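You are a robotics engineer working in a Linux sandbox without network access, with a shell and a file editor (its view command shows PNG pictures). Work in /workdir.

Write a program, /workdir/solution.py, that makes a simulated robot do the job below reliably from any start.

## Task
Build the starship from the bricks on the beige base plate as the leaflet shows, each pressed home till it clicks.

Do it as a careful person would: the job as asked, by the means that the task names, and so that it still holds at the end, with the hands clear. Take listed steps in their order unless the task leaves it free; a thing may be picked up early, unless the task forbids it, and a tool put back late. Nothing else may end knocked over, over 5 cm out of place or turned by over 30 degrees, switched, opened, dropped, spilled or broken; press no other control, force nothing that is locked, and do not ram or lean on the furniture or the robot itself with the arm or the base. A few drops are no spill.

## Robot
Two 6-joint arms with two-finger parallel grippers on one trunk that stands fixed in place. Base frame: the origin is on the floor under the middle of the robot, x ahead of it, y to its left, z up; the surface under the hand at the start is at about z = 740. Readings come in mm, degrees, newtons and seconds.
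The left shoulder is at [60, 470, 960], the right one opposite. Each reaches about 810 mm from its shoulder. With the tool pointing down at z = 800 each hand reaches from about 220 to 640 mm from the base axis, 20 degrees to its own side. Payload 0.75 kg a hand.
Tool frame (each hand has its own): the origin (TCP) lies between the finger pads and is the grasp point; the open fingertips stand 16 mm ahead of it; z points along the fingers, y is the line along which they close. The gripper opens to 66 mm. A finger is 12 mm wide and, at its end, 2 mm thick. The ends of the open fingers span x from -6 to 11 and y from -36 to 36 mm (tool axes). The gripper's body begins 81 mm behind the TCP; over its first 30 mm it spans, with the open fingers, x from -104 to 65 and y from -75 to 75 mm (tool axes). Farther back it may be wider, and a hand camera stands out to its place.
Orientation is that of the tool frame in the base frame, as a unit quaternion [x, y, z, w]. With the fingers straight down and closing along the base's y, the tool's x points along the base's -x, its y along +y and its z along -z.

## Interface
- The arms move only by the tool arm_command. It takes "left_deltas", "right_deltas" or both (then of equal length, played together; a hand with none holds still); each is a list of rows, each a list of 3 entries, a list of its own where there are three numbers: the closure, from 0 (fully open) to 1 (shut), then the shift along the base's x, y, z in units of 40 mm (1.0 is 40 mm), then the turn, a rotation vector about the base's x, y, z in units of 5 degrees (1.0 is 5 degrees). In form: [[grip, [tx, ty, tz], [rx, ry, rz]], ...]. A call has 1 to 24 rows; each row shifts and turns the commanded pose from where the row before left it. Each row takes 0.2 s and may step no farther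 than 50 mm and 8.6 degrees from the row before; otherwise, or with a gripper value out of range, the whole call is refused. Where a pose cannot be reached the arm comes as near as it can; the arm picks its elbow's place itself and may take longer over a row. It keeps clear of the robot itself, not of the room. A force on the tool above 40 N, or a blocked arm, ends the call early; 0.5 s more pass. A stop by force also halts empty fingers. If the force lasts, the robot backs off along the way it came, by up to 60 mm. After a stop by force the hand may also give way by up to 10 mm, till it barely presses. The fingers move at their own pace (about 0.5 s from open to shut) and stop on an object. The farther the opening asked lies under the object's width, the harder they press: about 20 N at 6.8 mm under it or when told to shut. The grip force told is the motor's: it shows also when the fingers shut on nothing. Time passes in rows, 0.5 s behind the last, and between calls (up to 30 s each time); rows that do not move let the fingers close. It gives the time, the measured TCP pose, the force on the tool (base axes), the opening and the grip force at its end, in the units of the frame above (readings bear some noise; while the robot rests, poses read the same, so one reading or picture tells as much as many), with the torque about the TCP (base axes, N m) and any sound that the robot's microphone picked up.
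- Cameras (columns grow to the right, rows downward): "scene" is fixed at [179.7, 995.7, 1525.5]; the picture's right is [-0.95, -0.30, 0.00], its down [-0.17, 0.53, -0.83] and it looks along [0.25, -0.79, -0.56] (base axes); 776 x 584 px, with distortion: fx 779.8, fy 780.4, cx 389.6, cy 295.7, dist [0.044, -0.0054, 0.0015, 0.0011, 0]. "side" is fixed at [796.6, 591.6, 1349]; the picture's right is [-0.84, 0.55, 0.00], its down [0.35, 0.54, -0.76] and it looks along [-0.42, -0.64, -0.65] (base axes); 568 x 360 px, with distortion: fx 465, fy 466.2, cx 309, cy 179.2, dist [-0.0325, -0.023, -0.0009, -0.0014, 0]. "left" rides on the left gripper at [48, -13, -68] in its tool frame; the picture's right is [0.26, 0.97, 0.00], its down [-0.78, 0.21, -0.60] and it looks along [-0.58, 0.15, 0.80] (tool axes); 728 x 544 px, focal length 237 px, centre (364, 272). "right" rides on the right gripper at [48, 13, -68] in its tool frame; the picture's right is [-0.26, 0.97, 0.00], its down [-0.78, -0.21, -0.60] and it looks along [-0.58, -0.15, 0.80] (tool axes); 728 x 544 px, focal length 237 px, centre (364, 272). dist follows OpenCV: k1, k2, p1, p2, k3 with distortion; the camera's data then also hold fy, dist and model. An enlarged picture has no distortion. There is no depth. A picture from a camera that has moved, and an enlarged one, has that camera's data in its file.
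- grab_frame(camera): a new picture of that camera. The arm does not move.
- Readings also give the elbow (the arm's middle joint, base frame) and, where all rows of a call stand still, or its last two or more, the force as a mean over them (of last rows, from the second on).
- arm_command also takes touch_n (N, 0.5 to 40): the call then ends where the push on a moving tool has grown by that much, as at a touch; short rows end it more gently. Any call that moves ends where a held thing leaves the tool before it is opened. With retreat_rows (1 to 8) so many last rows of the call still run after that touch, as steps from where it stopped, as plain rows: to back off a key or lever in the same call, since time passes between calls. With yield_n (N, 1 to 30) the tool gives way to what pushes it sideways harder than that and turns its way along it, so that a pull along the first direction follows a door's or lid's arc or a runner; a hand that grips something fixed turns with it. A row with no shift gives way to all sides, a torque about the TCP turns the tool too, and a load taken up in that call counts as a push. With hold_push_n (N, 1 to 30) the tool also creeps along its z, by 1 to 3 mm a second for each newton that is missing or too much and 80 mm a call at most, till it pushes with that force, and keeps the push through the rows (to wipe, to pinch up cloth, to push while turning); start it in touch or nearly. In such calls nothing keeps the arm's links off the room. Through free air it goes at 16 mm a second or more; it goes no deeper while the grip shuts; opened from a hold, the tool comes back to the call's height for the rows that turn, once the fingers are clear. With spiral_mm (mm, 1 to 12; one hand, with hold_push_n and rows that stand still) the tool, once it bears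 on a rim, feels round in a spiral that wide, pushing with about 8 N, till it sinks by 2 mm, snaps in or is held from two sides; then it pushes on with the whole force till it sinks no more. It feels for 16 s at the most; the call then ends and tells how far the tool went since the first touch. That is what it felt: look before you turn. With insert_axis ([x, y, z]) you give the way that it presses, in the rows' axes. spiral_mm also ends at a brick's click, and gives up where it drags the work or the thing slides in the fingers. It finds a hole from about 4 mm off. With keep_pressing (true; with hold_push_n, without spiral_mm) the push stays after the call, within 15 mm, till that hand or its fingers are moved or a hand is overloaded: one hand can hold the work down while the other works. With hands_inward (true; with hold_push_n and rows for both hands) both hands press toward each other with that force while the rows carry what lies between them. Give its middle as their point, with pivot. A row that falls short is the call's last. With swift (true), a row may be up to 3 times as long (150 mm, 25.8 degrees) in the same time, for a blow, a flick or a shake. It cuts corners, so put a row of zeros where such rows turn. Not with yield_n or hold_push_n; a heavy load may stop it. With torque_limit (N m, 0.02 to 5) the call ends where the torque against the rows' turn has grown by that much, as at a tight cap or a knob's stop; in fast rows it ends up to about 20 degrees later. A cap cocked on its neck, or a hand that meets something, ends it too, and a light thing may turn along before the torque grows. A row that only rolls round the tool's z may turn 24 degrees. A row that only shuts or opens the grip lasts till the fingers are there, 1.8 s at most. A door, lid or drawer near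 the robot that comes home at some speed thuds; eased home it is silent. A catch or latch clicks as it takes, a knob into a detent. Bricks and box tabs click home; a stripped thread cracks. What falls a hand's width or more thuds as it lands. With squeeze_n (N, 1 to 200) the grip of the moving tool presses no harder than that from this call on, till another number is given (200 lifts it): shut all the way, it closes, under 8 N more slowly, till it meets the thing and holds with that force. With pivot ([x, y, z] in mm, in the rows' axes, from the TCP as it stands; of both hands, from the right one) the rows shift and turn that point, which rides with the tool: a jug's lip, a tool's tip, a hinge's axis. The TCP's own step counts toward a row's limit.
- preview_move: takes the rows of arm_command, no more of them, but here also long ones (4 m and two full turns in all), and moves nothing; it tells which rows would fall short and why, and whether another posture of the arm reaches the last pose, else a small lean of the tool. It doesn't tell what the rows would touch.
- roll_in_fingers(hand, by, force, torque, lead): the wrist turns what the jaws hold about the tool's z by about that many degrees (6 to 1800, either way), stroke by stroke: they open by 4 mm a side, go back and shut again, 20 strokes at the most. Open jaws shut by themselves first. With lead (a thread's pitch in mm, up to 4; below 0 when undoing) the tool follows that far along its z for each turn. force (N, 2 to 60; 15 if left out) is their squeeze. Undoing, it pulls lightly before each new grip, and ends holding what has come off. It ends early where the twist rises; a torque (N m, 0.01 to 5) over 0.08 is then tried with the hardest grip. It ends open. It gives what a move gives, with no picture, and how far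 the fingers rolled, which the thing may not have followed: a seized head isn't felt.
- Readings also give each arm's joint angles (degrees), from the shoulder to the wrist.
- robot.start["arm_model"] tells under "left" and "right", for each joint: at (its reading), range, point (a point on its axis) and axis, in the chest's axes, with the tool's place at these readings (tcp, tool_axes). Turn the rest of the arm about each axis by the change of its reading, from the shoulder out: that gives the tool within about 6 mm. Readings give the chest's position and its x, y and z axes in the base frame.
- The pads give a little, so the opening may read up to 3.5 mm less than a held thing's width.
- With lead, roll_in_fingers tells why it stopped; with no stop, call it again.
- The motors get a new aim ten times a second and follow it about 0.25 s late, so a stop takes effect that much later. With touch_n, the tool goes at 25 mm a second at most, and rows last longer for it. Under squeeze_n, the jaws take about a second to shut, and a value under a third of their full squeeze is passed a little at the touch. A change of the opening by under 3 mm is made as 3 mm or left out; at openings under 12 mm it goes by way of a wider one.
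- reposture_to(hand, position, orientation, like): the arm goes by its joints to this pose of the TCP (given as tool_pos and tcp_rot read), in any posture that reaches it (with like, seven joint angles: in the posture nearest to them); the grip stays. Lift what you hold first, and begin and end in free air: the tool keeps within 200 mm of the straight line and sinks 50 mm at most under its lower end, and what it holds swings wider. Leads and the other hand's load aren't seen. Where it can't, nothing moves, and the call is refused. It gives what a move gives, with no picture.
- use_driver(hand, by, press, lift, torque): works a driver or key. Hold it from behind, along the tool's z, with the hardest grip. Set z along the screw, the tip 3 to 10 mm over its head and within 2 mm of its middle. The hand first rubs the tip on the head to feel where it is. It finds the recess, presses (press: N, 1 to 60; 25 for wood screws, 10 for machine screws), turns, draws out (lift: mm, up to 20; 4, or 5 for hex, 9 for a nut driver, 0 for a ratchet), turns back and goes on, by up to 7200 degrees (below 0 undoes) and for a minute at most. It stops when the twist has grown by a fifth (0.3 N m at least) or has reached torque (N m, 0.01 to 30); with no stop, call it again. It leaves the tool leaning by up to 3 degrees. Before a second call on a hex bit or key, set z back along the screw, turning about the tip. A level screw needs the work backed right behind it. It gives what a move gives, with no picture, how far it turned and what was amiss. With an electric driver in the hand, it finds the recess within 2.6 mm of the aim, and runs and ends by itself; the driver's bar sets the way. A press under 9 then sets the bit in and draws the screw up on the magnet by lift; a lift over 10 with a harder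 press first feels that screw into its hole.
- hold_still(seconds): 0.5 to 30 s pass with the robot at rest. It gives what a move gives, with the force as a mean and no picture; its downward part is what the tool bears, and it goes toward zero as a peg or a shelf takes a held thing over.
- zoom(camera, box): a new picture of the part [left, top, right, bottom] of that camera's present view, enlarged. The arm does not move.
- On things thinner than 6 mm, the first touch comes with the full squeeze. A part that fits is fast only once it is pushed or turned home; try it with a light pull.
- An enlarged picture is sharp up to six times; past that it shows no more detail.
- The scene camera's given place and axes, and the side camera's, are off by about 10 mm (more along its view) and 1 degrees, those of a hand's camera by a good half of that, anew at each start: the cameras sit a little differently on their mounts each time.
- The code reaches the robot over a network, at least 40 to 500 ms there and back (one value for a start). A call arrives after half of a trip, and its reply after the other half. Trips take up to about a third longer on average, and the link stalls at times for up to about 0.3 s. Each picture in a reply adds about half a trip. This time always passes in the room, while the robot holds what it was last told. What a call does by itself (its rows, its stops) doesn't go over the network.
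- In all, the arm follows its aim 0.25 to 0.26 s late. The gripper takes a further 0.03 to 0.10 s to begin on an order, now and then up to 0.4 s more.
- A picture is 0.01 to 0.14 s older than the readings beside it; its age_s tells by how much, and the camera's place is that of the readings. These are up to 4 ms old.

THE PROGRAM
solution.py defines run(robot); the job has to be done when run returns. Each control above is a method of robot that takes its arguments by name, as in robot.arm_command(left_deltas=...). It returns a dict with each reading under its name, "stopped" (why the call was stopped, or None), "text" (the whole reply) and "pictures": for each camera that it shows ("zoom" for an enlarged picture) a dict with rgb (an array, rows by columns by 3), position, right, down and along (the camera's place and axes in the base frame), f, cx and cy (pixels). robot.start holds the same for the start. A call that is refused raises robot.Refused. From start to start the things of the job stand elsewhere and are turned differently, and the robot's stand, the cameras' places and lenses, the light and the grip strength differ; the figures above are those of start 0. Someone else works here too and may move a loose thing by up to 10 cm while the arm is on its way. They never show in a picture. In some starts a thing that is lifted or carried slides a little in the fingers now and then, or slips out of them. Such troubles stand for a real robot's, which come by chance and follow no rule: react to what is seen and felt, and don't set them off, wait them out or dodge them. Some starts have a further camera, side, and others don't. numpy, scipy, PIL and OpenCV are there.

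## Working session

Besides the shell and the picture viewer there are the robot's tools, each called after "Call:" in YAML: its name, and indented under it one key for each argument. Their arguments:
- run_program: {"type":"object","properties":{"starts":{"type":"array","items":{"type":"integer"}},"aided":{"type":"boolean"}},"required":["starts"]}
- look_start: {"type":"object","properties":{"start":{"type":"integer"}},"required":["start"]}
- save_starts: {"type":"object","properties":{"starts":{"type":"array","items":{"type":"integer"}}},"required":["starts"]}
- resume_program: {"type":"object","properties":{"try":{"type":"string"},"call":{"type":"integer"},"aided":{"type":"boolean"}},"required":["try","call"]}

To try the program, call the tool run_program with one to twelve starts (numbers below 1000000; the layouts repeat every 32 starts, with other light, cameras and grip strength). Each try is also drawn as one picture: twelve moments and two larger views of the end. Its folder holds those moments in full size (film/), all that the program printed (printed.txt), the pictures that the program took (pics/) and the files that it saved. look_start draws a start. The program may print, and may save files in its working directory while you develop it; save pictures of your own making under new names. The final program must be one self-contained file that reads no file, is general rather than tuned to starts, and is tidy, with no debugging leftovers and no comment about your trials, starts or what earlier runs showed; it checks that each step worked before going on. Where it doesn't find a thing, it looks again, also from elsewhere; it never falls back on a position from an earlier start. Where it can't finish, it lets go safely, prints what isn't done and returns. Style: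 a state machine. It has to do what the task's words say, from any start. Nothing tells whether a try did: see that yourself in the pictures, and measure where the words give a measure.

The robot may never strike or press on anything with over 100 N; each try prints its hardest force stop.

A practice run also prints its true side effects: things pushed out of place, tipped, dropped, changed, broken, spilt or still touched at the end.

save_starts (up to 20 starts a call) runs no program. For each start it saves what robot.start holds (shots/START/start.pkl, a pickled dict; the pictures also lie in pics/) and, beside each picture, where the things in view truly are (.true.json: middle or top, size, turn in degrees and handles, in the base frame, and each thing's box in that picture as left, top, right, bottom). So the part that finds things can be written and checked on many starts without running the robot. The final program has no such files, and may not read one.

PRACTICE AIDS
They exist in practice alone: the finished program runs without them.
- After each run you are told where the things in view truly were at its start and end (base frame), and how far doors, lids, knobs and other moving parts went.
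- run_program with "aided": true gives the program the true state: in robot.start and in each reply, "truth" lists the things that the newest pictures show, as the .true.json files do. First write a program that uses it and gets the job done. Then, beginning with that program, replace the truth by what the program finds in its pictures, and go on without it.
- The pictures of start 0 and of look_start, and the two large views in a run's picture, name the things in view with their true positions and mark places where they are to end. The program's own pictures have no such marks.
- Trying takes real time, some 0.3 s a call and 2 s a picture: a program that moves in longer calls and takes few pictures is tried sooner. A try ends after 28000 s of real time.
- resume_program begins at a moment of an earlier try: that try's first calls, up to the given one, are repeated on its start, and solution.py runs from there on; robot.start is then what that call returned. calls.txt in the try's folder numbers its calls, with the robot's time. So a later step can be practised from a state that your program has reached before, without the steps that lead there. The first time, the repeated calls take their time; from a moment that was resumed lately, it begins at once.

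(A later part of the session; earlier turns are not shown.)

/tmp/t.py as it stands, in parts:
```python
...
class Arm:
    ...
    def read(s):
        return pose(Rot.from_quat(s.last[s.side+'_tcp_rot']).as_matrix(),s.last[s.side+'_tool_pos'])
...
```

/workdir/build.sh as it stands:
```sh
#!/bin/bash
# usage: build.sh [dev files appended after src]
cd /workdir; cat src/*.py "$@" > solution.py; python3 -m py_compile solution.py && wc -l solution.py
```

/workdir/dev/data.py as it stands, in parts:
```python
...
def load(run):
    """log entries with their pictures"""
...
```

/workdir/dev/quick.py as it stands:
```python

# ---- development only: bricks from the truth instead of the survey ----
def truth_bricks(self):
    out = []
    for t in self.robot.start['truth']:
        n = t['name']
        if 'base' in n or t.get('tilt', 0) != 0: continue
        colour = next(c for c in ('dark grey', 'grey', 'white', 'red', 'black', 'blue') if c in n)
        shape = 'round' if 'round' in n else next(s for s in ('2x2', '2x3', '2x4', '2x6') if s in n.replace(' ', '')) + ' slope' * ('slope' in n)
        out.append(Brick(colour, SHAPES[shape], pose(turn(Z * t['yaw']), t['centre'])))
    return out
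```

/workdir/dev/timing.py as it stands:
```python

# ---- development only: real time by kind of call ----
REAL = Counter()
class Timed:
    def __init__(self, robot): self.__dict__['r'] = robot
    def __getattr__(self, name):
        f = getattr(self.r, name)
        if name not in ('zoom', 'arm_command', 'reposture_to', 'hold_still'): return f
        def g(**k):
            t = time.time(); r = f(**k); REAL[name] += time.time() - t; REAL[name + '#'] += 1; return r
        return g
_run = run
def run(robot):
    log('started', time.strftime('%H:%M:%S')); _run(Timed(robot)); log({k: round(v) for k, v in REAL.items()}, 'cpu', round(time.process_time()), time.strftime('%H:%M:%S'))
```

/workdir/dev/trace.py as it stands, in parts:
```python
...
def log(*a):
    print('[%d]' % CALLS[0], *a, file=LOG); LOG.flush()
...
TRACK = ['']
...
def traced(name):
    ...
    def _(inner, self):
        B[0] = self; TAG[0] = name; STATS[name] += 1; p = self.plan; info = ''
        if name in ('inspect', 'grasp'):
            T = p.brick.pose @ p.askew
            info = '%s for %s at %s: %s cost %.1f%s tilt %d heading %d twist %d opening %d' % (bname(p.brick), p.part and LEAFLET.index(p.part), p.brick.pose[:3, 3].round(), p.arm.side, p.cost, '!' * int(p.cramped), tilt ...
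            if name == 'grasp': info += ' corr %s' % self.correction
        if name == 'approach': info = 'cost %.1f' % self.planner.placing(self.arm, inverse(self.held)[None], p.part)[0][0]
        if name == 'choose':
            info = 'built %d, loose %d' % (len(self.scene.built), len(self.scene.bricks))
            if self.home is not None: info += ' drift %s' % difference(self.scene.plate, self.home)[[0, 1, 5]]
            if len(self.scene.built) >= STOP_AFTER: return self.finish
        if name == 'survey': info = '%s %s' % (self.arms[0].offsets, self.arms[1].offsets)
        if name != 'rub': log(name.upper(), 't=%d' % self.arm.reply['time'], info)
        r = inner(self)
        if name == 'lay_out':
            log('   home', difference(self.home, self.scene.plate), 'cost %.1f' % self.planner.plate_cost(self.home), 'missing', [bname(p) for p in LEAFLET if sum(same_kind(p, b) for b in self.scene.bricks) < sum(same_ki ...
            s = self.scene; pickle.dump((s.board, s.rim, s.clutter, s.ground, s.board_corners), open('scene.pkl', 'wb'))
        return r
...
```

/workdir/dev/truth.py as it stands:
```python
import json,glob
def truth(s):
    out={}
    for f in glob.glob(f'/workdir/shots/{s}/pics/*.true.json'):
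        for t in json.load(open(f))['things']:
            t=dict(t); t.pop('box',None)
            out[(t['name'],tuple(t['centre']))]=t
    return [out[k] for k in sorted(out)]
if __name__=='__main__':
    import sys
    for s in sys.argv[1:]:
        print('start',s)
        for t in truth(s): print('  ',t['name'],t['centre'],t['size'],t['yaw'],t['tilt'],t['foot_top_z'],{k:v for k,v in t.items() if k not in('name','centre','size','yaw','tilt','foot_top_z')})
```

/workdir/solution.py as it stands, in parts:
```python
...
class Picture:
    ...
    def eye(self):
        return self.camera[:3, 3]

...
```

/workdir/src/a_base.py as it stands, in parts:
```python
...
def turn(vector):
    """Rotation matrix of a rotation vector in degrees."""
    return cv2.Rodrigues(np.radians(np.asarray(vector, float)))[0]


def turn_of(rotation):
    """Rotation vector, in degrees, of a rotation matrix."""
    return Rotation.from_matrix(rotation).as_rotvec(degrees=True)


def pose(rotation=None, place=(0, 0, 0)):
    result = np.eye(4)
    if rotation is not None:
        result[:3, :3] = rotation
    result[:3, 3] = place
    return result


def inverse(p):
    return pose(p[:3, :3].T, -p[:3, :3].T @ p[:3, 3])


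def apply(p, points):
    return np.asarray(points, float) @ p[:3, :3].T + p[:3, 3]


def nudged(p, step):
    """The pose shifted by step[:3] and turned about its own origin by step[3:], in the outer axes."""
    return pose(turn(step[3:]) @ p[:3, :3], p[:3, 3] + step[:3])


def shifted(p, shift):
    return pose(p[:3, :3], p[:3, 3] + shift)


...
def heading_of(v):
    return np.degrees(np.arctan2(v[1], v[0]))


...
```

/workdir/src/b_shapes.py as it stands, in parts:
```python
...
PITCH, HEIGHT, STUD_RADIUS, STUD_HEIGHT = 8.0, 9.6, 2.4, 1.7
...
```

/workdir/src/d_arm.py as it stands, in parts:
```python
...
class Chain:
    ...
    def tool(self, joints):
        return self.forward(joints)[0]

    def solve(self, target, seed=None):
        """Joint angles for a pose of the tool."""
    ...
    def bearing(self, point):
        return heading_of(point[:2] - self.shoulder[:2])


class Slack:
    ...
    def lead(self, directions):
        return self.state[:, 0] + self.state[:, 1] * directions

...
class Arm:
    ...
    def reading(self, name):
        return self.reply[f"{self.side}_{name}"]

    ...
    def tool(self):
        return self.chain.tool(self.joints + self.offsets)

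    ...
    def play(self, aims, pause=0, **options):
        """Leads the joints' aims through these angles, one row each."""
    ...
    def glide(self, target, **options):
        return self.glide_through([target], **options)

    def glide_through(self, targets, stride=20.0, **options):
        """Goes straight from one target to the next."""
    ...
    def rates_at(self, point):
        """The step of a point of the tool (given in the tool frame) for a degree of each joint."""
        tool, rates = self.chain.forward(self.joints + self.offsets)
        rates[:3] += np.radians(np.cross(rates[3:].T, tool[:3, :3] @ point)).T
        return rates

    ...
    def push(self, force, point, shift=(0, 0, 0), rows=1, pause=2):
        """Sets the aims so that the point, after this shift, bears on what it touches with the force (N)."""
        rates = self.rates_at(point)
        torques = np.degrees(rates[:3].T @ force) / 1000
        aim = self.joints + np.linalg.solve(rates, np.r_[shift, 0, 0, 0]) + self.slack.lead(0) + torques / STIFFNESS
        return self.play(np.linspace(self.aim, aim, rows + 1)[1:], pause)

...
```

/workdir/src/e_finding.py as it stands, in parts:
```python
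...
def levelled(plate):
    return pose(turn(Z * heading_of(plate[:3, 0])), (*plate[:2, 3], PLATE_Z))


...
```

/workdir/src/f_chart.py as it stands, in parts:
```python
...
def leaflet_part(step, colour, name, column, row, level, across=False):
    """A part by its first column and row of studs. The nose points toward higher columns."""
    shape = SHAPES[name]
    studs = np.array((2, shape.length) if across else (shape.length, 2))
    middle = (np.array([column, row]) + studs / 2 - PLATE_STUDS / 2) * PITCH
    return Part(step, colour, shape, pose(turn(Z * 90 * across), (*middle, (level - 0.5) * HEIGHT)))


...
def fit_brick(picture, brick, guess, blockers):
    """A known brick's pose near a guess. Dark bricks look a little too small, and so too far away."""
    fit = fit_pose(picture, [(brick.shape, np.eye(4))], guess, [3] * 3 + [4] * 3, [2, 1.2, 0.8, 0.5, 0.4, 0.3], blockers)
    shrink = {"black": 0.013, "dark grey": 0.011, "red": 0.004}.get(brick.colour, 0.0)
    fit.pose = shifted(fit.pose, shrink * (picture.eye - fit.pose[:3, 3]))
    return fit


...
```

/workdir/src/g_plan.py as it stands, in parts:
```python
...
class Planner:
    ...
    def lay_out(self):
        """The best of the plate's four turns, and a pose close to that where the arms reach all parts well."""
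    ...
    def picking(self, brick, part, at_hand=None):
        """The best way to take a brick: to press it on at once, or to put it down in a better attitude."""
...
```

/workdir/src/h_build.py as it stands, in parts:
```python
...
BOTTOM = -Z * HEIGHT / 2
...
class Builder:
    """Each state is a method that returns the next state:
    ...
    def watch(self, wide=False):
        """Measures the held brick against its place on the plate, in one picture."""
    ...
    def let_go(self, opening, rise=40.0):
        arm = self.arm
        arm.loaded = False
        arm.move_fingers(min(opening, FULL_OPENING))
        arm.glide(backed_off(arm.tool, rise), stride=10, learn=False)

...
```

```bash
cd /workdir; python3 dev/truth.py 6 13 | cut -c1-110; cat > dev/exp13.py <<'E'

def rel(b):
    R = inverse(b.scene.plate @ b.cell) @ b.arm.tool @ b.held
    return apply(R, BOTTOM) - BOTTOM, turn_of(R[:3, :3]), (apply(R, b.plan.brick.shape.corners)[:, 2].min() + HEIGHT / 2)
def see(b, tag, wide=False):
    old = b.scene.plate; TAG[0] = tag; ok = b.watch(wide); o, r, low = rel(b); C = (b.scene.plate @ b.cell)
    moved = C[:3, :3].T @ (C[:3, 3] - (old @ b.cell)[:3, 3])
    with np.printoptions(precision=2): log('%-8s' % tag, 'off', o, 'rot', r.round(1), 'low %.2f' % low, 'plate', moved.round(1), TRACK[0][:13], 'Fz', b.arm.reading('force')[2], '' if ok else 'LOST')
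    return o, r
Builder.measure_seat = lambda self, where, eye, f=MEASURE_SEAT: (f(self, where, eye), PICS[-1].update(fit=where))
def goal(b, off, lift, rot=(0, 0, 0)):
    P = pose(turn(rot)); P[:3, 3] = BOTTOM - P[:3, :3] @ BOTTOM
    P[2, 3] -= apply(P, b.plan.brick.shape.corners)[:, 2].min() + HEIGHT / 2
    return b.scene.plate @ b.cell @ shifted(P, [off[0], off[1], STUD_HEIGHT + lift]) @ inverse(b.held)
def twist(b, amp, cycles, shift=None, yaw=0.0):
    a = b.arm; point = apply(b.held, BOTTOM); extra = np.zeros(6)
    if shift is not None:
        R = a.rates_at(point)[:3]; s = np.linalg.solve(R[:, [0, 1, 4]], shift); want = np.array([s[0], 0, 0, 0, s[2], 0])
        for k in (0, 4): extra[k] = (a.joints + want + a.slack.lead(np.sign(want)) - a.aim)[k]
    start, aims, base = a.chain.tool(a.aim) @ pose(None, point), [], a.aim
    for row, angle in enumerate([0.8, 1, -0.6, -1] * cycles + [0.3, 0, 0], 1):
        base = a.chain.solve(nudged(start, np.r_[np.zeros(5), amp * angle + yaw * min(1, row / 4)]) @ pose(None, -point), base)
        aims.append(base + extra * min(1, row / (3 * cycles)))
    a.play(np.array(aims))
def engaged(o, r): return np.linalg.norm(o[:2]) < 0.45 and o[2] < 1.35
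def pry(b, count):
    a = b.arm; point = apply(b.held, BOTTOM)
    for k in range(4):
        roll = (8, 14, 20, 20)[k] * (1 if count % 2 else -1)
        path = [goal(b, (0, -np.sign(roll) * 8 * (1 - np.cos(np.radians(roll * t)))), -4, (roll * t, 0, 0)) for t in (0.33, 0.66, 1)]
        a.glide_through(path, learn=False); see(b, 'pry%d' % roll)
        a.glide(shifted(a.tool, Z * 6), stride=3, learn=False); o, r = see(b, 'lift', True)
        if rel(b)[2] > 2.5: return True
        a.glide(goal(b, (0, 0), -4), stride=3, learn=False); b.scene.plate = levelled(b.scene.plate); see(b, 'back', True)
    return False
def experiment(b):
    a = b.arm; c = np.zeros(2); n = 0; count = 0; t0 = a.reply['time']
    log('heading', heading_of(-a.tool[:3, 0]), 'cell', heading_of((b.scene.plate @ b.cell)[:3, 0]), 'bearing', a.chain.bearing(b.scene.plate[:3, 3]))
    for trial in range(60):
        if a.reply['time'] - t0 > 330: break
        if trial in (3, 7, 11):
            s = 1 if trial != 7 else -1; rot = (-8 * s, 4 * (trial == 11), 0); off = c + (0.8 * (trial == 11), 1.0 * s)
            a.glide(shifted(a.tool, Z * 6), stride=4, pause=0, learn=False); a.glide(goal(b, off, 7, rot), pause=1)
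            a.glide(goal(b, off, -3.5, rot), stride=3, learn=False); o, r = see(b, 'TILT')
            C = (b.scene.plate @ b.cell)[:3, :3]
            a.push(-Z * 3, apply(b.held, BOTTOM), C @ [-1.5 * (trial == 11), -3 * s, 0], rows=3); o, r = see(b, ' drag')
            twist(b, 3, 2, C @ [-o[0] * 1.5, -1.5 * s, 0]); o, r = see(b, ' twist')
            now = rel(b)[0]; here = lambda t: shifted(goal(b, now[:2] - (0, s * 1.0), -4, np.multiply(rot, t)), 0)
            a.glide_through([here(0.66), here(0.33), here(0)], learn=False); o, r = see(b, ' level', True)
        else:
            a.glide_through([shifted(a.tool, Z * 5), goal(b, c, 8), goal(b, c, -2.5)], stride=3.5, pause=2, learn=False)
            o, r = see(b, 'PECK', trial % 3 == 0)
            if np.linalg.norm(o[:2]) < 4 and o[2] < 2.5: n += 1; c = c - o[:2] * max(0.25, 1 / (n + 0.3))
        for k in range(2):
            if engaged(o, r) or np.linalg.norm(o[:2]) > 1.9: break
            C = (b.scene.plate @ b.cell)[:3, :3]
            if trial % 2: twist(b, 4, 2, None, -r[2]); o, r = see(b, '  pure')
            else: twist(b, 4, 3, C @ [-o[0], -o[1], 0], -r[2]); o, r = see(b, '  shift')
        if engaged(o, r):
            count += 1; log('ENGAGED')
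            if not pry(b, count): break
    log('correction', c)
    b.let_go(24)
def _survey(self):
    self.scene.board = True; bricks = truth_bricks(self); self.scene.bricks = bricks; self.scene.plate = levelled(self.scene.plate)
    self.scene.plate, self.home = self.planner.lay_out()
    part = leaflet_part(1, 'white', '2x4', 5, 6, 1)
    plans = [self.planner.picking(k, part) for k in bricks if k.shape is part.shape and k.colour in ('white', 'red')]
    self.plan = min(plans, key=lambda p: p.cost); return self.inspect
Builder.survey = _survey
Builder.land = lambda self: experiment(self)
Builder.choose = Builder.search = Builder.set_down = lambda self: None
E
cat > dev/pre.py <<'E'
MEASURE_SEAT = Builder.measure_seat
E
sed -i 's/    shrink = {"black": 0.013, "dark grey": 0.011, "red": 0.004}.get(brick.colour, 0.0)/    shrink = {"black": 0.006, "dark grey": 0.004}.get(brick.colour, 0.0)/' src/f_chart.py
./build.sh dev/pre.py dev/trace.py dev/quick.py dev/exp13.py dev/timing.py
```

```text
start 6
   beige base plate [462.0, -41.0, 751.0] [112.0, 112.0, 5.0] -88.0 0 [749.0, 754.0] {}
   black round brick [446.0, -421.0, 746.0] [16.0, 16.0, 11.0] 35.0 0 [740.0, 751.0] {}
   black round brick [480.0, 188.0, 755.0] [16.0, 16.0, 11.0] 95.0 0 [749.0, 760.0] {}
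   black two-by-two brick [427.0, 171.0, 755.0] [16.0, 16.0, 11.0] -90.0 0 [749.0, 760.0] {}
   dark grey two-by-four brick [304.0, -25.0, 746.0] [32.0, 16.0, 11.0] 137.0 0 [740.0, 751.0] {}
   dark grey two-by-four brick [351.0, 30.0, 755.0] [32.0, 16.0, 11.0] 168.0 0 [749.0, 760.0] {}
   grey two-by-six brick [488.0, 145.0, 755.0] [48.0, 16.0, 11.0] 2.0 0 [749.0, 760.0] {}
   grey two-by-six brick [500.0, -217.0, 755.0] [48.0, 16.0, 11.0] 46.0 0 [749.0, 760.0] {}
   red two-by-four brick [515.0, 318.0, 746.0] [32.0, 16.0, 11.0] -69.0 0 [740.0, 751.0] {}
   red two-by-two sloped brick [429.0, 124.0, 755.0] [16.0, 16.0, 11.0] -92.0 0 [749.0, 760.0] {}
   red two-by-two sloped brick [569.0, -98.0, 755.0] [16.0, 16.0, 11.0] 144.0 0 [749.0, 760.0] {}
   white two-by-four brick [429.0, -128.0, 755.0] [32.0, 16.0, 11.0] 148.0 0 [749.0, 760.0] {}
   white two-by-four brick [577.0, -314.0, 755.0] [32.0, 16.0, 11.0] 68.0 0 [749.0, 760.0] {}
   white two-by-three brick [425.0, -338.0, 755.0] [24.0, 16.0, 11.0] -131.0 0 [749.0, 760.0] {}
   white two-by-three sloped brick [282.0, -96.0, 746.0] [24.0, 16.0, 11.0] -95.0 0 [740.0, 751.0] {}
   white two-by-two sloped brick [297.0, 237.0, 746.0] [16.0, 16.0, 11.0] -52.0 0 [740.0, 751.0] {}
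start 13
   beige base plate [467.0, -60.0, 751.0] [112.0, 112.0, 5.0] -102.0 0 [749.0, 754.0] {}
   black round brick [324.0, -386.0, 746.0] [16.0, 16.0, 11.0] -85.0 0 [740.0, 751.0] {}
   black round brick [480.0, 188.0, 755.0] [16.0, 16.0, 11.0] 95.0 0 [749.0, 760.0] {}
   black two-by-two brick [427.0, 171.0, 755.0] [16.0, 16.0, 11.0] -90.0 0 [749.0, 760.0] {}
   dark grey two-by-four brick [340.0, -38.0, 755.0] [32.0, 16.0, 11.0] -11.0 0 [749.0, 760.0] {}
   dark grey two-by-four brick [636.0, 65.0, 746.0] [32.0, 16.0, 11.0] 90.0 180 [740.0, 751.0] {}
   grey two-by-six brick [303.0, -119.0, 746.0] [48.0, 16.0, 11.0] -85.0 180 [740.0, 751.0] {}
   grey two-by-six brick [483.0, 120.0, 755.0] [48.0, 16.0, 11.0] 87.0 0 [749.0, 760.0] {}
   red two-by-four brick [554.0, 40.0, 755.0] [32.0, 16.0, 11.0] -175.0 0 [749.0, 760.0] {}
   red two-by-two sloped brick [281.0, -216.0, 746.0] [16.0, 16.0, 11.0] -19.0 0 [740.0, 751.0] {}
   red two-by-two sloped brick [429.0, 124.0, 755.0] [16.0, 16.0, 11.0] -92.0 0 [749.0, 760.0] {}
   white two-by-four brick [530.0, -251.0, 755.0] [32.0, 16.0, 11.0] 87.0 0 [749.0, 760.0] {}
   white two-by-four brick [585.0, -178.0, 755.0] [32.0, 16.0, 11.0] 82.0 0 [749.0, 760.0] {}
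   white two-by-three brick [533.0, -307.0, 755.0] [24.0, 16.0, 11.0] -31.0 0 [749.0, 760.0] {}
   white two-by-three sloped brick [287.0, -265.0, 746.0] [24.0, 16.0, 11.0] -47.0 0 [740.0, 751.0] {}
   white two-by-two sloped brick [517.0, 160.0, 755.0] [16.0, 16.0, 11.0] -99.0 0 [749.0, 760.0] {}
2368 solution.py
```

Call:
run_program:
  starts: [6,13]
  aided: true

```text
start 6: the program ran to its end; ended at 63 s after 34 calls; force stops 0; side effects: none; picture: runs/023_start6/film.png
truly, at the start (base frame, mm): beige base plate middle [462.0, -41.0, 751.0], turned -88.0 degrees; dark grey two-by-four brick middle [351.0, 30.0, 755.0], turned 168.0 degrees; dark grey two-by-four brick middle [304.0, -25.0, 746.0], turned 137.0 degrees; white two-by-three sloped brick middle [282.0, -96.0, 746.0], turned -95.0 degrees; white two-by-four brick middle [429.0, -128.0, 755.0], turned 148.0 degrees; white two-by-four brick middle [577.0, -314.0, 755.0], turned 68.0 degrees; red two-by-two sloped brick middle [429.0, 124.0, 755.0], turned -92.0 degrees; red two-by-two sloped brick middle [569.0, -98.0, 755.0], turned 144.0 degrees; grey two-by-six brick middle [500.0, -217.0, 755.0], turned 46.0 degrees; grey two-by-six brick middle [488.0, 145.0, 755.0], turned 2.0 degrees; black two-by-two brick middle [427.0, 171.0, 755.0], turned -90.0 degrees; white two-by-three brick middle [425.0, -338.0, 755.0], turned -131.0 degrees; white two-by-two sloped brick middle [297.0, 237.0, 746.0], turned -52.0 degrees; black round brick middle [446.0, -421.0, 746.0], turned 35.0 degrees; black round brick middle [480.0, 188.0, 755.0], turned 95.0 degrees; red two-by-four brick middle [515.0, 318.0, 746.0], turned -69.0 degrees
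truly, at the end (base frame, mm): beige base plate middle [462.0, -41.0, 751.0], turned -88.0 degrees; dark grey two-by-four brick middle [351.0, 30.0, 755.0], turned 168.0 degrees; dark grey two-by-four brick middle [304.0, -25.0, 746.0], turned 137.0 degrees; white two-by-three sloped brick middle [282.0, -96.0, 746.0], turned -95.0 degrees; white two-by-four brick middle [429.0, -128.0, 755.0], turned 148.0 degrees; white two-by-four brick middle [577.0, -314.0, 755.0], turned 68.0 degrees; red two-by-two sloped brick middle [429.0, 124.0, 755.0], turned -92.0 degrees; red two-by-two sloped brick middle [569.0, -98.0, 755.0], turned 144.0 degrees; grey two-by-six brick middle [500.0, -217.0, 755.0], turned 46.0 degrees; grey two-by-six brick middle [488.0, 145.0, 755.0], turned 2.0 degrees; black two-by-two brick middle [427.0, 171.0, 755.0], turned -90.0 degrees; white two-by-three brick middle [425.0, -338.0, 755.0], turned -131.0 degrees; white two-by-two sloped brick middle [297.0, 237.0, 746.0], turned -52.0 degrees; black round brick middle [446.0, -421.0, 746.0], turned 35.0 degrees; black round brick middle [480.0, 188.0, 755.0], turned 95.0 degrees; red two-by-four brick middle [515.0, 318.0, 746.0], turned -69.0 degrees
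CRASH ", line 2280, in truth_bricks
    shape = 'round' if 'round' in n else next(s for s in ('2x2', '2x3', '2x4', '2x6') if s in n.replace(' ', '')) + ' slope' * ('slope' in n)
                                         ~~~~^^^^^^^^^^^^^^^^^^^^^^^^^^^^^^^^^^^^^^^^^^^^^^^^^^^^^^^^^^^^^^^^^^^^
StopIteration

built 0 t=63 real=57 grasp=0 missed=0 set_down=0 dropped=0 search=0 land=0 rub=0 press=0 tamp=0 stop=0

start 13: the program ran to its end; ended at 70 s after 34 calls; force stops 0; side effects: none; picture: runs/023_start13/film.png
truly, at the start (base frame, mm): beige base plate middle [467.0, -60.0, 751.0], turned -102.0 degrees; dark grey two-by-four brick middle [340.0, -38.0, 755.0], turned -11.0 degrees; dark grey two-by-four brick middle [636.0, 65.0, 746.0], turned 90.0 degrees; white two-by-three sloped brick middle [287.0, -265.0, 746.0], turned -47.0 degrees; white two-by-four brick middle [530.0, -251.0, 755.0], turned 87.0 degrees; white two-by-four brick middle [585.0, -178.0, 755.0], turned 82.0 degrees; red two-by-two sloped brick middle [429.0, 124.0, 755.0], turned -92.0 degrees; red two-by-two sloped brick middle [281.0, -216.0, 746.0], turned -19.0 degrees; grey two-by-six brick middle [303.0, -119.0, 746.0], turned -85.0 degrees; grey two-by-six brick middle [483.0, 120.0, 755.0], turned 87.0 degrees; black two-by-two brick middle [427.0, 171.0, 755.0], turned -90.0 degrees; white two-by-three brick middle [533.0, -307.0, 755.0], turned -31.0 degrees; white two-by-two sloped brick middle [517.0, 160.0, 755.0], turned -99.0 degrees; black round brick middle [324.0, -386.0, 746.0], turned -85.0 degrees; black round brick middle [480.0, 188.0, 755.0], turned 95.0 degrees; red two-by-four brick middle [554.0, 40.0, 755.0], turned -175.0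 degrees
truly, at the end (base frame, mm): beige base plate middle [467.0, -60.0, 751.0], turned -102.0 degrees; dark grey two-by-four brick middle [340.0, -38.0, 755.0], turned -11.0 degrees; dark grey two-by-four brick middle [636.0, 65.0, 746.0], turned 90.0 degrees; white two-by-three sloped brick middle [287.0, -265.0, 746.0], turned -47.0 degrees; white two-by-four brick middle [530.0, -251.0, 755.0], turned 87.0 degrees; white two-by-four brick middle [585.0, -178.0, 755.0], turned 82.0 degrees; red two-by-two sloped brick middle [429.0, 124.0, 755.0], turned -92.0 degrees; red two-by-two sloped brick middle [281.0, -216.0, 746.0], turned -19.0 degrees; grey two-by-six brick middle [303.0, -119.0, 746.0], turned -85.0 degrees; grey two-by-six brick middle [483.0, 120.0, 755.0], turned 87.0 degrees; black two-by-two brick middle [427.0, 171.0, 755.0], turned -90.0 degrees; white two-by-three brick middle [533.0, -307.0, 755.0], turned -31.0 degrees; white two-by-two sloped brick middle [517.0, 160.0, 755.0], turned -99.0 degrees; black round brick middle [324.0, -386.0, 746.0], turned -85.0 degrees; black round brick middle [480.0, 188.0, 755.0], turned 95.0 degrees; red two-by-four brick middle [554.0, 40.0, 755.0], turned -175.0 degrees
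CRASH ", line 2280, in truth_bricks
    shape = 'round' if 'round' in n else next(s for s in ('2x2', '2x3', '2x4', '2x6') if s in n.replace(' ', '')) + ' slope' * ('slope' in n)
                                         ~~~~^^^^^^^^^^^^^^^^^^^^^^^^^^^^^^^^^^^^^^^^^^^^^^^^^^^^^^^^^^^^^^^^^^^^
StopIteration

built 0 t=69 real=62 grasp=0 missed=0 set_down=0 dropped=0 search=0 land=0 rub=0 press=0 tamp=0 stop=0
```

```bash
cd /workdir; sed -n '/heading.*cell/,$p' runs/023_start6/log.txt | cut -c1-150; head -1 runs/023_start*/log.txt; tail -n 1 runs/023_start13/log.txt
```

```text
==> runs/023_start13/log.txt <==
[0] started 15:32:59

==> runs/023_start6/log.txt <==
[0] started 15:32:59
[34] {'reposture_to': 6, 'reposture_to#': 5, 'arm_command': 38, 'arm_command#': 15, 'zoom': 12, 'zoom#': 14} cpu 8 15:34:02
```

```bash
cd /workdir; python3 - <<'E'
s=open('dev/quick.py').read()
s=s.replace("next(s for s in ('2x2', '2x3', '2x4', '2x6') if s in n.replace(' ', ''))","next(s for s, w in (('2x2', 'by-two'), ('2x3', 'by-three'), ('2x4', 'by-four'), ('2x6', 'by-six')) if w in n)")
open('dev/quick.py','w').write(s)
E
./build.sh dev/pre.py dev/trace.py dev/quick.py dev/exp13.py dev/timing.py
```

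```text
2368 solution.py
```

Call:
run_program:
  starts: [6,13,7]
  aided: true

```text
start 6: the program ran to its end; ended at 63 s after 34 calls; force stops 0; side effects: none; picture: runs/024_start6/film.png
truly, at the start (base frame, mm): beige base plate middle [462.0, -41.0, 751.0], turned -88.0 degrees; dark grey two-by-four brick middle [351.0, 30.0, 755.0], turned 168.0 degrees; dark grey two-by-four brick middle [304.0, -25.0, 746.0], turned 137.0 degrees; white two-by-three sloped brick middle [282.0, -96.0, 746.0], turned -95.0 degrees; white two-by-four brick middle [429.0, -128.0, 755.0], turned 148.0 degrees; white two-by-four brick middle [577.0, -314.0, 755.0], turned 68.0 degrees; red two-by-two sloped brick middle [429.0, 124.0, 755.0], turned -92.0 degrees; red two-by-two sloped brick middle [569.0, -98.0, 755.0], turned 144.0 degrees; grey two-by-six brick middle [500.0, -217.0, 755.0], turned 46.0 degrees; grey two-by-six brick middle [488.0, 145.0, 755.0], turned 2.0 degrees; black two-by-two brick middle [427.0, 171.0, 755.0], turned -90.0 degrees; white two-by-three brick middle [425.0, -338.0, 755.0], turned -131.0 degrees; white two-by-two sloped brick middle [297.0, 237.0, 746.0], turned -52.0 degrees; black round brick middle [446.0, -421.0, 746.0], turned 35.0 degrees; black round brick middle [480.0, 188.0, 755.0], turned 95.0 degrees; red two-by-four brick middle [515.0, 318.0, 746.0], turned -69.0 degrees
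truly, at the end (base frame, mm): beige base plate middle [462.0, -41.0, 751.0], turned -88.0 degrees; dark grey two-by-four brick middle [351.0, 30.0, 755.0], turned 168.0 degrees; dark grey two-by-four brick middle [304.0, -25.0, 746.0], turned 137.0 degrees; white two-by-three sloped brick middle [282.0, -96.0, 746.0], turned -95.0 degrees; white two-by-four brick middle [429.0, -128.0, 755.0], turned 148.0 degrees; white two-by-four brick middle [577.0, -314.0, 755.0], turned 68.0 degrees; red two-by-two sloped brick middle [429.0, 124.0, 755.0], turned -92.0 degrees; red two-by-two sloped brick middle [569.0, -98.0, 755.0], turned 144.0 degrees; grey two-by-six brick middle [500.0, -217.0, 755.0], turned 46.0 degrees; grey two-by-six brick middle [488.0, 145.0, 755.0], turned 2.0 degrees; black two-by-two brick middle [427.0, 171.0, 755.0], turned -90.0 degrees; white two-by-three brick middle [425.0, -338.0, 755.0], turned -131.0 degrees; white two-by-two sloped brick middle [297.0, 237.0, 746.0], turned -52.0 degrees; black round brick middle [446.0, -421.0, 746.0], turned 35.0 degrees; black round brick middle [480.0, 188.0, 755.0], turned 95.0 degrees; red two-by-four brick middle [515.0, 318.0, 746.0], turned -69.0 degrees
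CRASH                                                 ~~~~~~~~~~~~~^^^^^^^^
ValueError: Part(step=1, colour='white', shape=<<run_path>.Solid object at 0x7f642b895590>, cell=array([[1. , 0. , 0. , 0. ],
       [0. , 1. , 0. , 0. ],
       [0. , 0. , 1. , 4.8],
       [0. , 0. , 0. , 1. ]])) is not in list

built 0 t=62 real=63 grasp=0 missed=0 set_down=0 dropped=0 search=0 land=0 rub=0 press=0 tamp=0 stop=0

start 13: the program ran to its end; ended at 70 s after 34 calls; force stops 0; side effects: none; picture: runs/024_start13/film.png
truly, at the start (base frame, mm): beige base plate middle [467.0, -60.0, 751.0], turned -102.0 degrees; dark grey two-by-four brick middle [340.0, -38.0, 755.0], turned -11.0 degrees; dark grey two-by-four brick middle [636.0, 65.0, 746.0], turned 90.0 degrees; white two-by-three sloped brick middle [287.0, -265.0, 746.0], turned -47.0 degrees; white two-by-four brick middle [530.0, -251.0, 755.0], turned 87.0 degrees; white two-by-four brick middle [585.0, -178.0, 755.0], turned 82.0 degrees; red two-by-two sloped brick middle [429.0, 124.0, 755.0], turned -92.0 degrees; red two-by-two sloped brick middle [281.0, -216.0, 746.0], turned -19.0 degrees; grey two-by-six brick middle [303.0, -119.0, 746.0], turned -85.0 degrees; grey two-by-six brick middle [483.0, 120.0, 755.0], turned 87.0 degrees; black two-by-two brick middle [427.0, 171.0, 755.0], turned -90.0 degrees; white two-by-three brick middle [533.0, -307.0, 755.0], turned -31.0 degrees; white two-by-two sloped brick middle [517.0, 160.0, 755.0], turned -99.0 degrees; black round brick middle [324.0, -386.0, 746.0], turned -85.0 degrees; black round brick middle [480.0, 188.0, 755.0], turned 95.0 degrees; red two-by-four brick middle [554.0, 40.0, 755.0], turned -175.0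 degrees
truly, at the end (base frame, mm): beige base plate middle [467.0, -60.0, 751.0], turned -102.0 degrees; dark grey two-by-four brick middle [340.0, -38.0, 755.0], turned -11.0 degrees; dark grey two-by-four brick middle [636.0, 65.0, 746.0], turned 90.0 degrees; white two-by-three sloped brick middle [287.0, -265.0, 746.0], turned -47.0 degrees; white two-by-four brick middle [530.0, -251.0, 755.0], turned 87.0 degrees; white two-by-four brick middle [585.0, -178.0, 755.0], turned 82.0 degrees; red two-by-two sloped brick middle [429.0, 124.0, 755.0], turned -92.0 degrees; red two-by-two sloped brick middle [281.0, -216.0, 746.0], turned -19.0 degrees; grey two-by-six brick middle [303.0, -119.0, 746.0], turned -85.0 degrees; grey two-by-six brick middle [483.0, 120.0, 755.0], turned 87.0 degrees; black two-by-two brick middle [427.0, 171.0, 755.0], turned -90.0 degrees; white two-by-three brick middle [533.0, -307.0, 755.0], turned -31.0 degrees; white two-by-two sloped brick middle [517.0, 160.0, 755.0], turned -99.0 degrees; black round brick middle [324.0, -386.0, 746.0], turned -85.0 degrees; black round brick middle [480.0, 188.0, 755.0], turned 95.0 degrees; red two-by-four brick middle [554.0, 40.0, 755.0], turned -175.0 degrees
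CRASH                                                 ~~~~~~~~~~~~~^^^^^^^^
ValueError: Part(step=1, colour='white', shape=<<run_path>.Solid object at 0x7fb57fc29590>, cell=array([[1. , 0. , 0. , 0. ],
       [0. , 1. , 0. , 0. ],
       [0. , 0. , 1. , 4.8],
       [0. , 0. , 0. , 1. ]])) is not in list

built 0 t=69 real=67 grasp=0 missed=0 set_down=0 dropped=0 search=0 land=0 rub=0 press=0 tamp=0 stop=0

start 7: the program ran to its end; ended at 68 s after 34 calls; force stops 0; side effects: none; picture: runs/024_start7/film.png
truly, at the start (base frame, mm): beige base plate middle [462.0, -40.0, 751.0], turned -88.0 degrees; dark grey two-by-four brick middle [293.0, 98.0, 746.0], turned -68.0 degrees; dark grey two-by-four brick middle [482.0, 48.0, 755.0], turned -172.0 degrees; white two-by-three sloped brick middle [523.0, -229.0, 755.0], turned -148.0 degrees; white two-by-four brick middle [586.0, -395.0, 746.0], turned 37.0 degrees; white two-by-four brick middle [350.0, -77.0, 755.0], turned -169.0 degrees; red two-by-two sloped brick middle [449.0, 121.0, 755.0], turned 10.0 degrees; red two-by-two sloped brick middle [377.0, -21.0, 755.0], turned -19.0 degrees; grey two-by-six brick middle [516.0, -426.0, 746.0], turned -175.0 degrees; grey two-by-six brick middle [483.0, 120.0, 755.0], turned 87.0 degrees; black two-by-two brick middle [415.0, 162.0, 755.0], turned -124.0 degrees; white two-by-three brick middle [346.0, -133.0, 755.0], turned 18.0 degrees; white two-by-two sloped brick middle [487.0, 356.0, 746.0], turned 112.0 degrees; black round brick middle [460.0, -281.0, 755.0], turned 156.0 degrees; black round brick middle [480.0, 188.0, 755.0], turned 95.0 degrees; red two-by-four brick middle [422.0, 352.0, 746.0], turned 6.0 degrees
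truly, at the end (base frame, mm): beige base plate middle [462.0, -40.0, 751.0], turned -88.0 degrees; dark grey two-by-four brick middle [293.0, 98.0, 746.0], turned -68.0 degrees; dark grey two-by-four brick middle [482.0, 48.0, 755.0], turned -172.0 degrees; white two-by-three sloped brick middle [523.0, -229.0, 755.0], turned -148.0 degrees; white two-by-four brick middle [586.0, -395.0, 746.0], turned 37.0 degrees; white two-by-four brick middle [350.0, -77.0, 755.0], turned -169.0 degrees; red two-by-two sloped brick middle [449.0, 121.0, 755.0], turned 10.0 degrees; red two-by-two sloped brick middle [377.0, -21.0, 755.0], turned -19.0 degrees; grey two-by-six brick middle [516.0, -426.0, 746.0], turned -175.0 degrees; grey two-by-six brick middle [483.0, 120.0, 755.0], turned 87.0 degrees; black two-by-two brick middle [415.0, 162.0, 755.0], turned -124.0 degrees; white two-by-three brick middle [346.0, -133.0, 755.0], turned 18.0 degrees; white two-by-two sloped brick middle [487.0, 356.0, 746.0], turned 112.0 degrees; black round brick middle [460.0, -281.0, 755.0], turned 156.0 degrees; black round brick middle [480.0, 188.0, 755.0], turned 95.0 degrees; red two-by-four brick middle [422.0, 352.0, 746.0], turned 6.0 degrees
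CRASH                                                 ~~~~~~~~~~~~~^^^^^^^^
ValueError: Part(step=1, colour='white', shape=<<run_path>.Solid object at 0x7f262b22d590>, cell=array([[1. , 0. , 0. , 0. ],
       [0. , 1. , 0. , 0. ],
       [0. , 0. , 1. , 4.8],
       [0. , 0. , 0. , 1. ]])) is not in list

built 0 t=68 real=65 grasp=0 missed=0 set_down=0 dropped=0 search=0 land=0 rub=0 press=0 tamp=0 stop=0
```

```bash
cd /workdir; head -qn1 runs/024_start*/log.txt; tail -qn 1 runs/024_start*/log.txt; sed -n '/heading.*cell/,$p' runs/024_start6/log.txt | cut -c1-150
```

```text
[0] started 15:36:05
[0] started 15:36:06
[0] started 15:36:07
[34] {'reposture_to': 6, 'reposture_to#': 5, 'arm_command': 41, 'arm_command#': 15, 'zoom': 13, 'zoom#': 14} cpu 8 15:37:13
[34] {'reposture_to': 5, 'reposture_to#': 5, 'arm_command': 38, 'arm_command#': 15, 'zoom': 14, 'zoom#': 14} cpu 8 15:37:09
[34] {'reposture_to': 5, 'reposture_to#': 5, 'arm_command': 39, 'arm_command#': 15, 'zoom': 14, 'zoom#': 14} cpu 8 15:37:12
```

```bash
cd /workdir; sed -i 's/p.part and LEAFLET.index(p.part)/p.part and p.part.step/' dev/trace.py
./build.sh dev/pre.py dev/trace.py dev/quick.py dev/exp13.py dev/timing.py; python3 - <<'E'
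# dry check of the experiment's helpers with stand-ins
import pickle,os,sys,types
os.chdir('/tmp'); src=open('/workdir/solution.py').read(); g={'__name__':'s'}; m=types.ModuleType('s'); sys.modules['s']=m; exec(compile(src,'s','exec'),m.__dict__); g=m.__dict__
import numpy as np
st=pickle.load(open('/workdir/shots/6/start.pkl','rb'))
class R:
    start=st
    def arm_command(self,**k): return dict(st,stopped=None,time=R.tick())
    t=0
    @staticmethod
    def tick(): R.t+=3; return R.t
b=g['Builder'](R()); g['B'][0]=b; b.scene.plate=g['pose'](None,(460,0,752.2)); b.cell=g['LEAFLET'][0].cell; b.held=g['inverse'](g['pose'](g['tool_rotation'](0),(0,0,14)))
b.plan=g['Plan'](b.arm,g['Brick']('white',g['SHAPES']['2x4'],np.eye(4)),g['LEAFLET'][0],None,None,0,0,False)
g['Builder'].watch=lambda s,w=False:True
g['experiment'](b); g['pry'](b,1); g['twist'](b,4,3,np.array([1.,0,0]),1); print(open('log.txt').read()[-300:])
E
```

```text
2368 solution.py
7  206.91] rot [ 0.8  0.5 -0.2] low 206.66 plate [0. 0. 0.]  Fz 1.1 
[111] correction [0. 0.]
[114] pry8     off [-102.36  116.17  206.91] rot [ 0.8  0.5 -0.2] low 206.66 plate [0. 0. 0.]  Fz 1.1 
[115] lift     off [-102.36  116.17  206.91] rot [ 0.8  0.5 -0.2] low 206.66 plate [0. 0. 0.]  Fz 1.1 
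```

Call:
run_program:
  starts: [6,13,7]
  aided: true

```text
start 6: the program ran to its end; ended at 401 s after 233 calls; force stops 0; side effects: none; picture: runs/025_start6/film.png
truly, at the start (base frame, mm): beige base plate middle [462.0, -41.0, 751.0], turned -88.0 degrees; dark grey two-by-four brick middle [351.0, 30.0, 755.0], turned 168.0 degrees; dark grey two-by-four brick middle [304.0, -25.0, 746.0], turned 137.0 degrees; white two-by-three sloped brick middle [282.0, -96.0, 746.0], turned -95.0 degrees; white two-by-four brick middle [429.0, -128.0, 755.0], turned 148.0 degrees; white two-by-four brick middle [577.0, -314.0, 755.0], turned 68.0 degrees; red two-by-two sloped brick middle [429.0, 124.0, 755.0], turned -92.0 degrees; red two-by-two sloped brick middle [569.0, -98.0, 755.0], turned 144.0 degrees; grey two-by-six brick middle [500.0, -217.0, 755.0], turned 46.0 degrees; grey two-by-six brick middle [488.0, 145.0, 755.0], turned 2.0 degrees; black two-by-two brick middle [427.0, 171.0, 755.0], turned -90.0 degrees; white two-by-three brick middle [425.0, -338.0, 755.0], turned -131.0 degrees; white two-by-two sloped brick middle [297.0, 237.0, 746.0], turned -52.0 degrees; black round brick middle [446.0, -421.0, 746.0], turned 35.0 degrees; black round brick middle [480.0, 188.0, 755.0], turned 95.0 degrees; red two-by-four brick middle [515.0, 318.0, 746.0], turned -69.0 degrees
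truly, at the end (base frame, mm): beige base plate middle [533.0, -27.0, 751.0], turned -80.0 degrees; dark grey two-by-four brick middle [351.0, 30.0, 755.0], turned 168.0 degrees; dark grey two-by-four brick middle [304.0, -25.0, 746.0], turned 137.0 degrees; white two-by-three sloped brick middle [282.0, -96.0, 746.0], turned -95.0 degrees; white two-by-four brick middle [429.0, -128.0, 755.0], turned 148.0 degrees; white two-by-four brick middle [527.0, -36.0, 758.0], turned 10.0 degrees; red two-by-two sloped brick middle [429.0, 124.0, 755.0], turned -92.0 degrees; red two-by-two sloped brick middle [617.0, -75.0, 743.0], turned 90.0 degrees; grey two-by-six brick middle [500.0, -217.0, 755.0], turned 46.0 degrees; grey two-by-six brick middle [488.0, 145.0, 755.0], turned 2.0 degrees; black two-by-two brick middle [427.0, 172.0, 755.0], turned -90.0 degrees; white two-by-three brick middle [425.0, -338.0, 755.0], turned -131.0 degrees; white two-by-two sloped brick middle [297.0, 237.0, 746.0], turned -52.0 degrees; black round brick middle [446.0, -421.0, 746.0], turned 35.0 degrees; black round brick middle [481.0, 188.0, 755.0], turned 95.0 degrees; red two-by-four brick middle [515.0, 318.0, 746.0], turned -69.0 degrees
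built 0 t=400 real=1137 grasp=1 missed=0 set_down=0 dropped=0 search=0 land=0 rub=0 press=0 tamp=0 stop=0

start 13: the program ran to its end; ended at 439 s after 249 calls; force stops 0; side effects: none; picture: runs/025_start13/film.png
truly, at the start (base frame, mm): beige base plate middle [467.0, -60.0, 751.0], turned -102.0 degrees; dark grey two-by-four brick middle [340.0, -38.0, 755.0], turned -11.0 degrees; dark grey two-by-four brick middle [636.0, 65.0, 746.0], turned 90.0 degrees; white two-by-three sloped brick middle [287.0, -265.0, 746.0], turned -47.0 degrees; white two-by-four brick middle [530.0, -251.0, 755.0], turned 87.0 degrees; white two-by-four brick middle [585.0, -178.0, 755.0], turned 82.0 degrees; red two-by-two sloped brick middle [429.0, 124.0, 755.0], turned -92.0 degrees; red two-by-two sloped brick middle [281.0, -216.0, 746.0], turned -19.0 degrees; grey two-by-six brick middle [303.0, -119.0, 746.0], turned -85.0 degrees; grey two-by-six brick middle [483.0, 120.0, 755.0], turned 87.0 degrees; black two-by-two brick middle [427.0, 171.0, 755.0], turned -90.0 degrees; white two-by-three brick middle [533.0, -307.0, 755.0], turned -31.0 degrees; white two-by-two sloped brick middle [517.0, 160.0, 755.0], turned -99.0 degrees; black round brick middle [324.0, -386.0, 746.0], turned -85.0 degrees; black round brick middle [480.0, 188.0, 755.0], turned 95.0 degrees; red two-by-four brick middle [554.0, 40.0, 755.0], turned -175.0 degrees
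truly, at the end (base frame, mm): beige base plate middle [596.0, 4.0, 758.0], turned -102.0 degrees; dark grey two-by-four brick middle [340.0, -38.0, 755.0], turned -11.0 degrees; dark grey two-by-four brick middle [636.0, 65.0, 746.0], turned 90.0 degrees; white two-by-three sloped brick middle [287.0, -265.0, 746.0], turned -47.0 degrees; white two-by-four brick middle [562.0, -29.0, 761.0], turned 79.0 degrees; white two-by-four brick middle [585.0, -178.0, 755.0], turned 82.0 degrees; red two-by-two sloped brick middle [429.0, 124.0, 755.0], turned -92.0 degrees; red two-by-two sloped brick middle [281.0, -216.0, 746.0], turned -19.0 degrees; grey two-by-six brick middle [303.0, -119.0, 746.0], turned -85.0 degrees; grey two-by-six brick middle [483.0, 120.0, 755.0], turned 87.0 degrees; black two-by-two brick middle [427.0, 172.0, 755.0], turned -90.0 degrees; white two-by-three brick middle [533.0, -307.0, 755.0], turned -31.0 degrees; white two-by-two sloped brick middle [517.0, 160.0, 755.0], turned -99.0 degrees; black round brick middle [324.0, -386.0, 746.0], turned -85.0 degrees; black round brick middle [481.0, 188.0, 755.0], turned 95.0 degrees; red two-by-four brick middle [600.0, 61.0, 755.0], turned -156.0 degrees
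built 0 t=439 real=1327 grasp=1 missed=0 set_down=0 dropped=0 search=0 land=0 rub=0 press=0 tamp=0 stop=0

start 7: the program ran to its end; ended at 187 s after 114 calls; force stops 0; side effects: none; picture: runs/025_start7/film.png
truly, at the start (base frame, mm): beige base plate middle [462.0, -40.0, 751.0], turned -88.0 degrees; dark grey two-by-four brick middle [293.0, 98.0, 746.0], turned -68.0 degrees; dark grey two-by-four brick middle [482.0, 48.0, 755.0], turned -172.0 degrees; white two-by-three sloped brick middle [523.0, -229.0, 755.0], turned -148.0 degrees; white two-by-four brick middle [586.0, -395.0, 746.0], turned 37.0 degrees; white two-by-four brick middle [350.0, -77.0, 755.0], turned -169.0 degrees; red two-by-two sloped brick middle [449.0, 121.0, 755.0], turned 10.0 degrees; red two-by-two sloped brick middle [377.0, -21.0, 755.0], turned -19.0 degrees; grey two-by-six brick middle [516.0, -426.0, 746.0], turned -175.0 degrees; grey two-by-six brick middle [483.0, 120.0, 755.0], turned 87.0 degrees; black two-by-two brick middle [415.0, 162.0, 755.0], turned -124.0 degrees; white two-by-three brick middle [346.0, -133.0, 755.0], turned 18.0 degrees; white two-by-two sloped brick middle [487.0, 356.0, 746.0], turned 112.0 degrees; black round brick middle [460.0, -281.0, 755.0], turned 156.0 degrees; black round brick middle [480.0, 188.0, 755.0], turned 95.0 degrees; red two-by-four brick middle [422.0, 352.0, 746.0], turned 6.0 degrees
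truly, at the end (base frame, mm): beige base plate middle [487.0, -20.0, 751.0], turned -89.0 degrees; dark grey two-by-four brick middle [293.0, 98.0, 746.0], turned -68.0 degrees; dark grey two-by-four brick middle [482.0, 48.0, 755.0], turned -172.0 degrees; white two-by-three sloped brick middle [523.0, -229.0, 755.0], turned -148.0 degrees; white two-by-four brick middle [586.0, -395.0, 746.0], turned 37.0 degrees; white two-by-four brick middle [487.0, -21.0, 759.0], turned -179.0 degrees; red two-by-two sloped brick middle [449.0, 121.0, 755.0], turned 10.0 degrees; red two-by-two sloped brick middle [377.0, -21.0, 755.0], turned -19.0 degrees; grey two-by-six brick middle [516.0, -426.0, 746.0], turned -175.0 degrees; grey two-by-six brick middle [483.0, 120.0, 755.0], turned 87.0 degrees; black two-by-two brick middle [415.0, 162.0, 755.0], turned -124.0 degrees; white two-by-three brick middle [346.0, -133.0, 755.0], turned 18.0 degrees; white two-by-two sloped brick middle [487.0, 356.0, 746.0], turned 112.0 degrees; black round brick middle [460.0, -281.0, 755.0], turned 156.0 degrees; black round brick middle [480.0, 188.0, 755.0], turned 95.0 degrees; red two-by-four brick middle [422.0, 352.0, 746.0], turned 6.0 degrees
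built 0 t=187 real=421 grasp=1 missed=0 set_down=0 dropped=0 search=0 land=0 rub=0 press=0 tamp=0 stop=0
```

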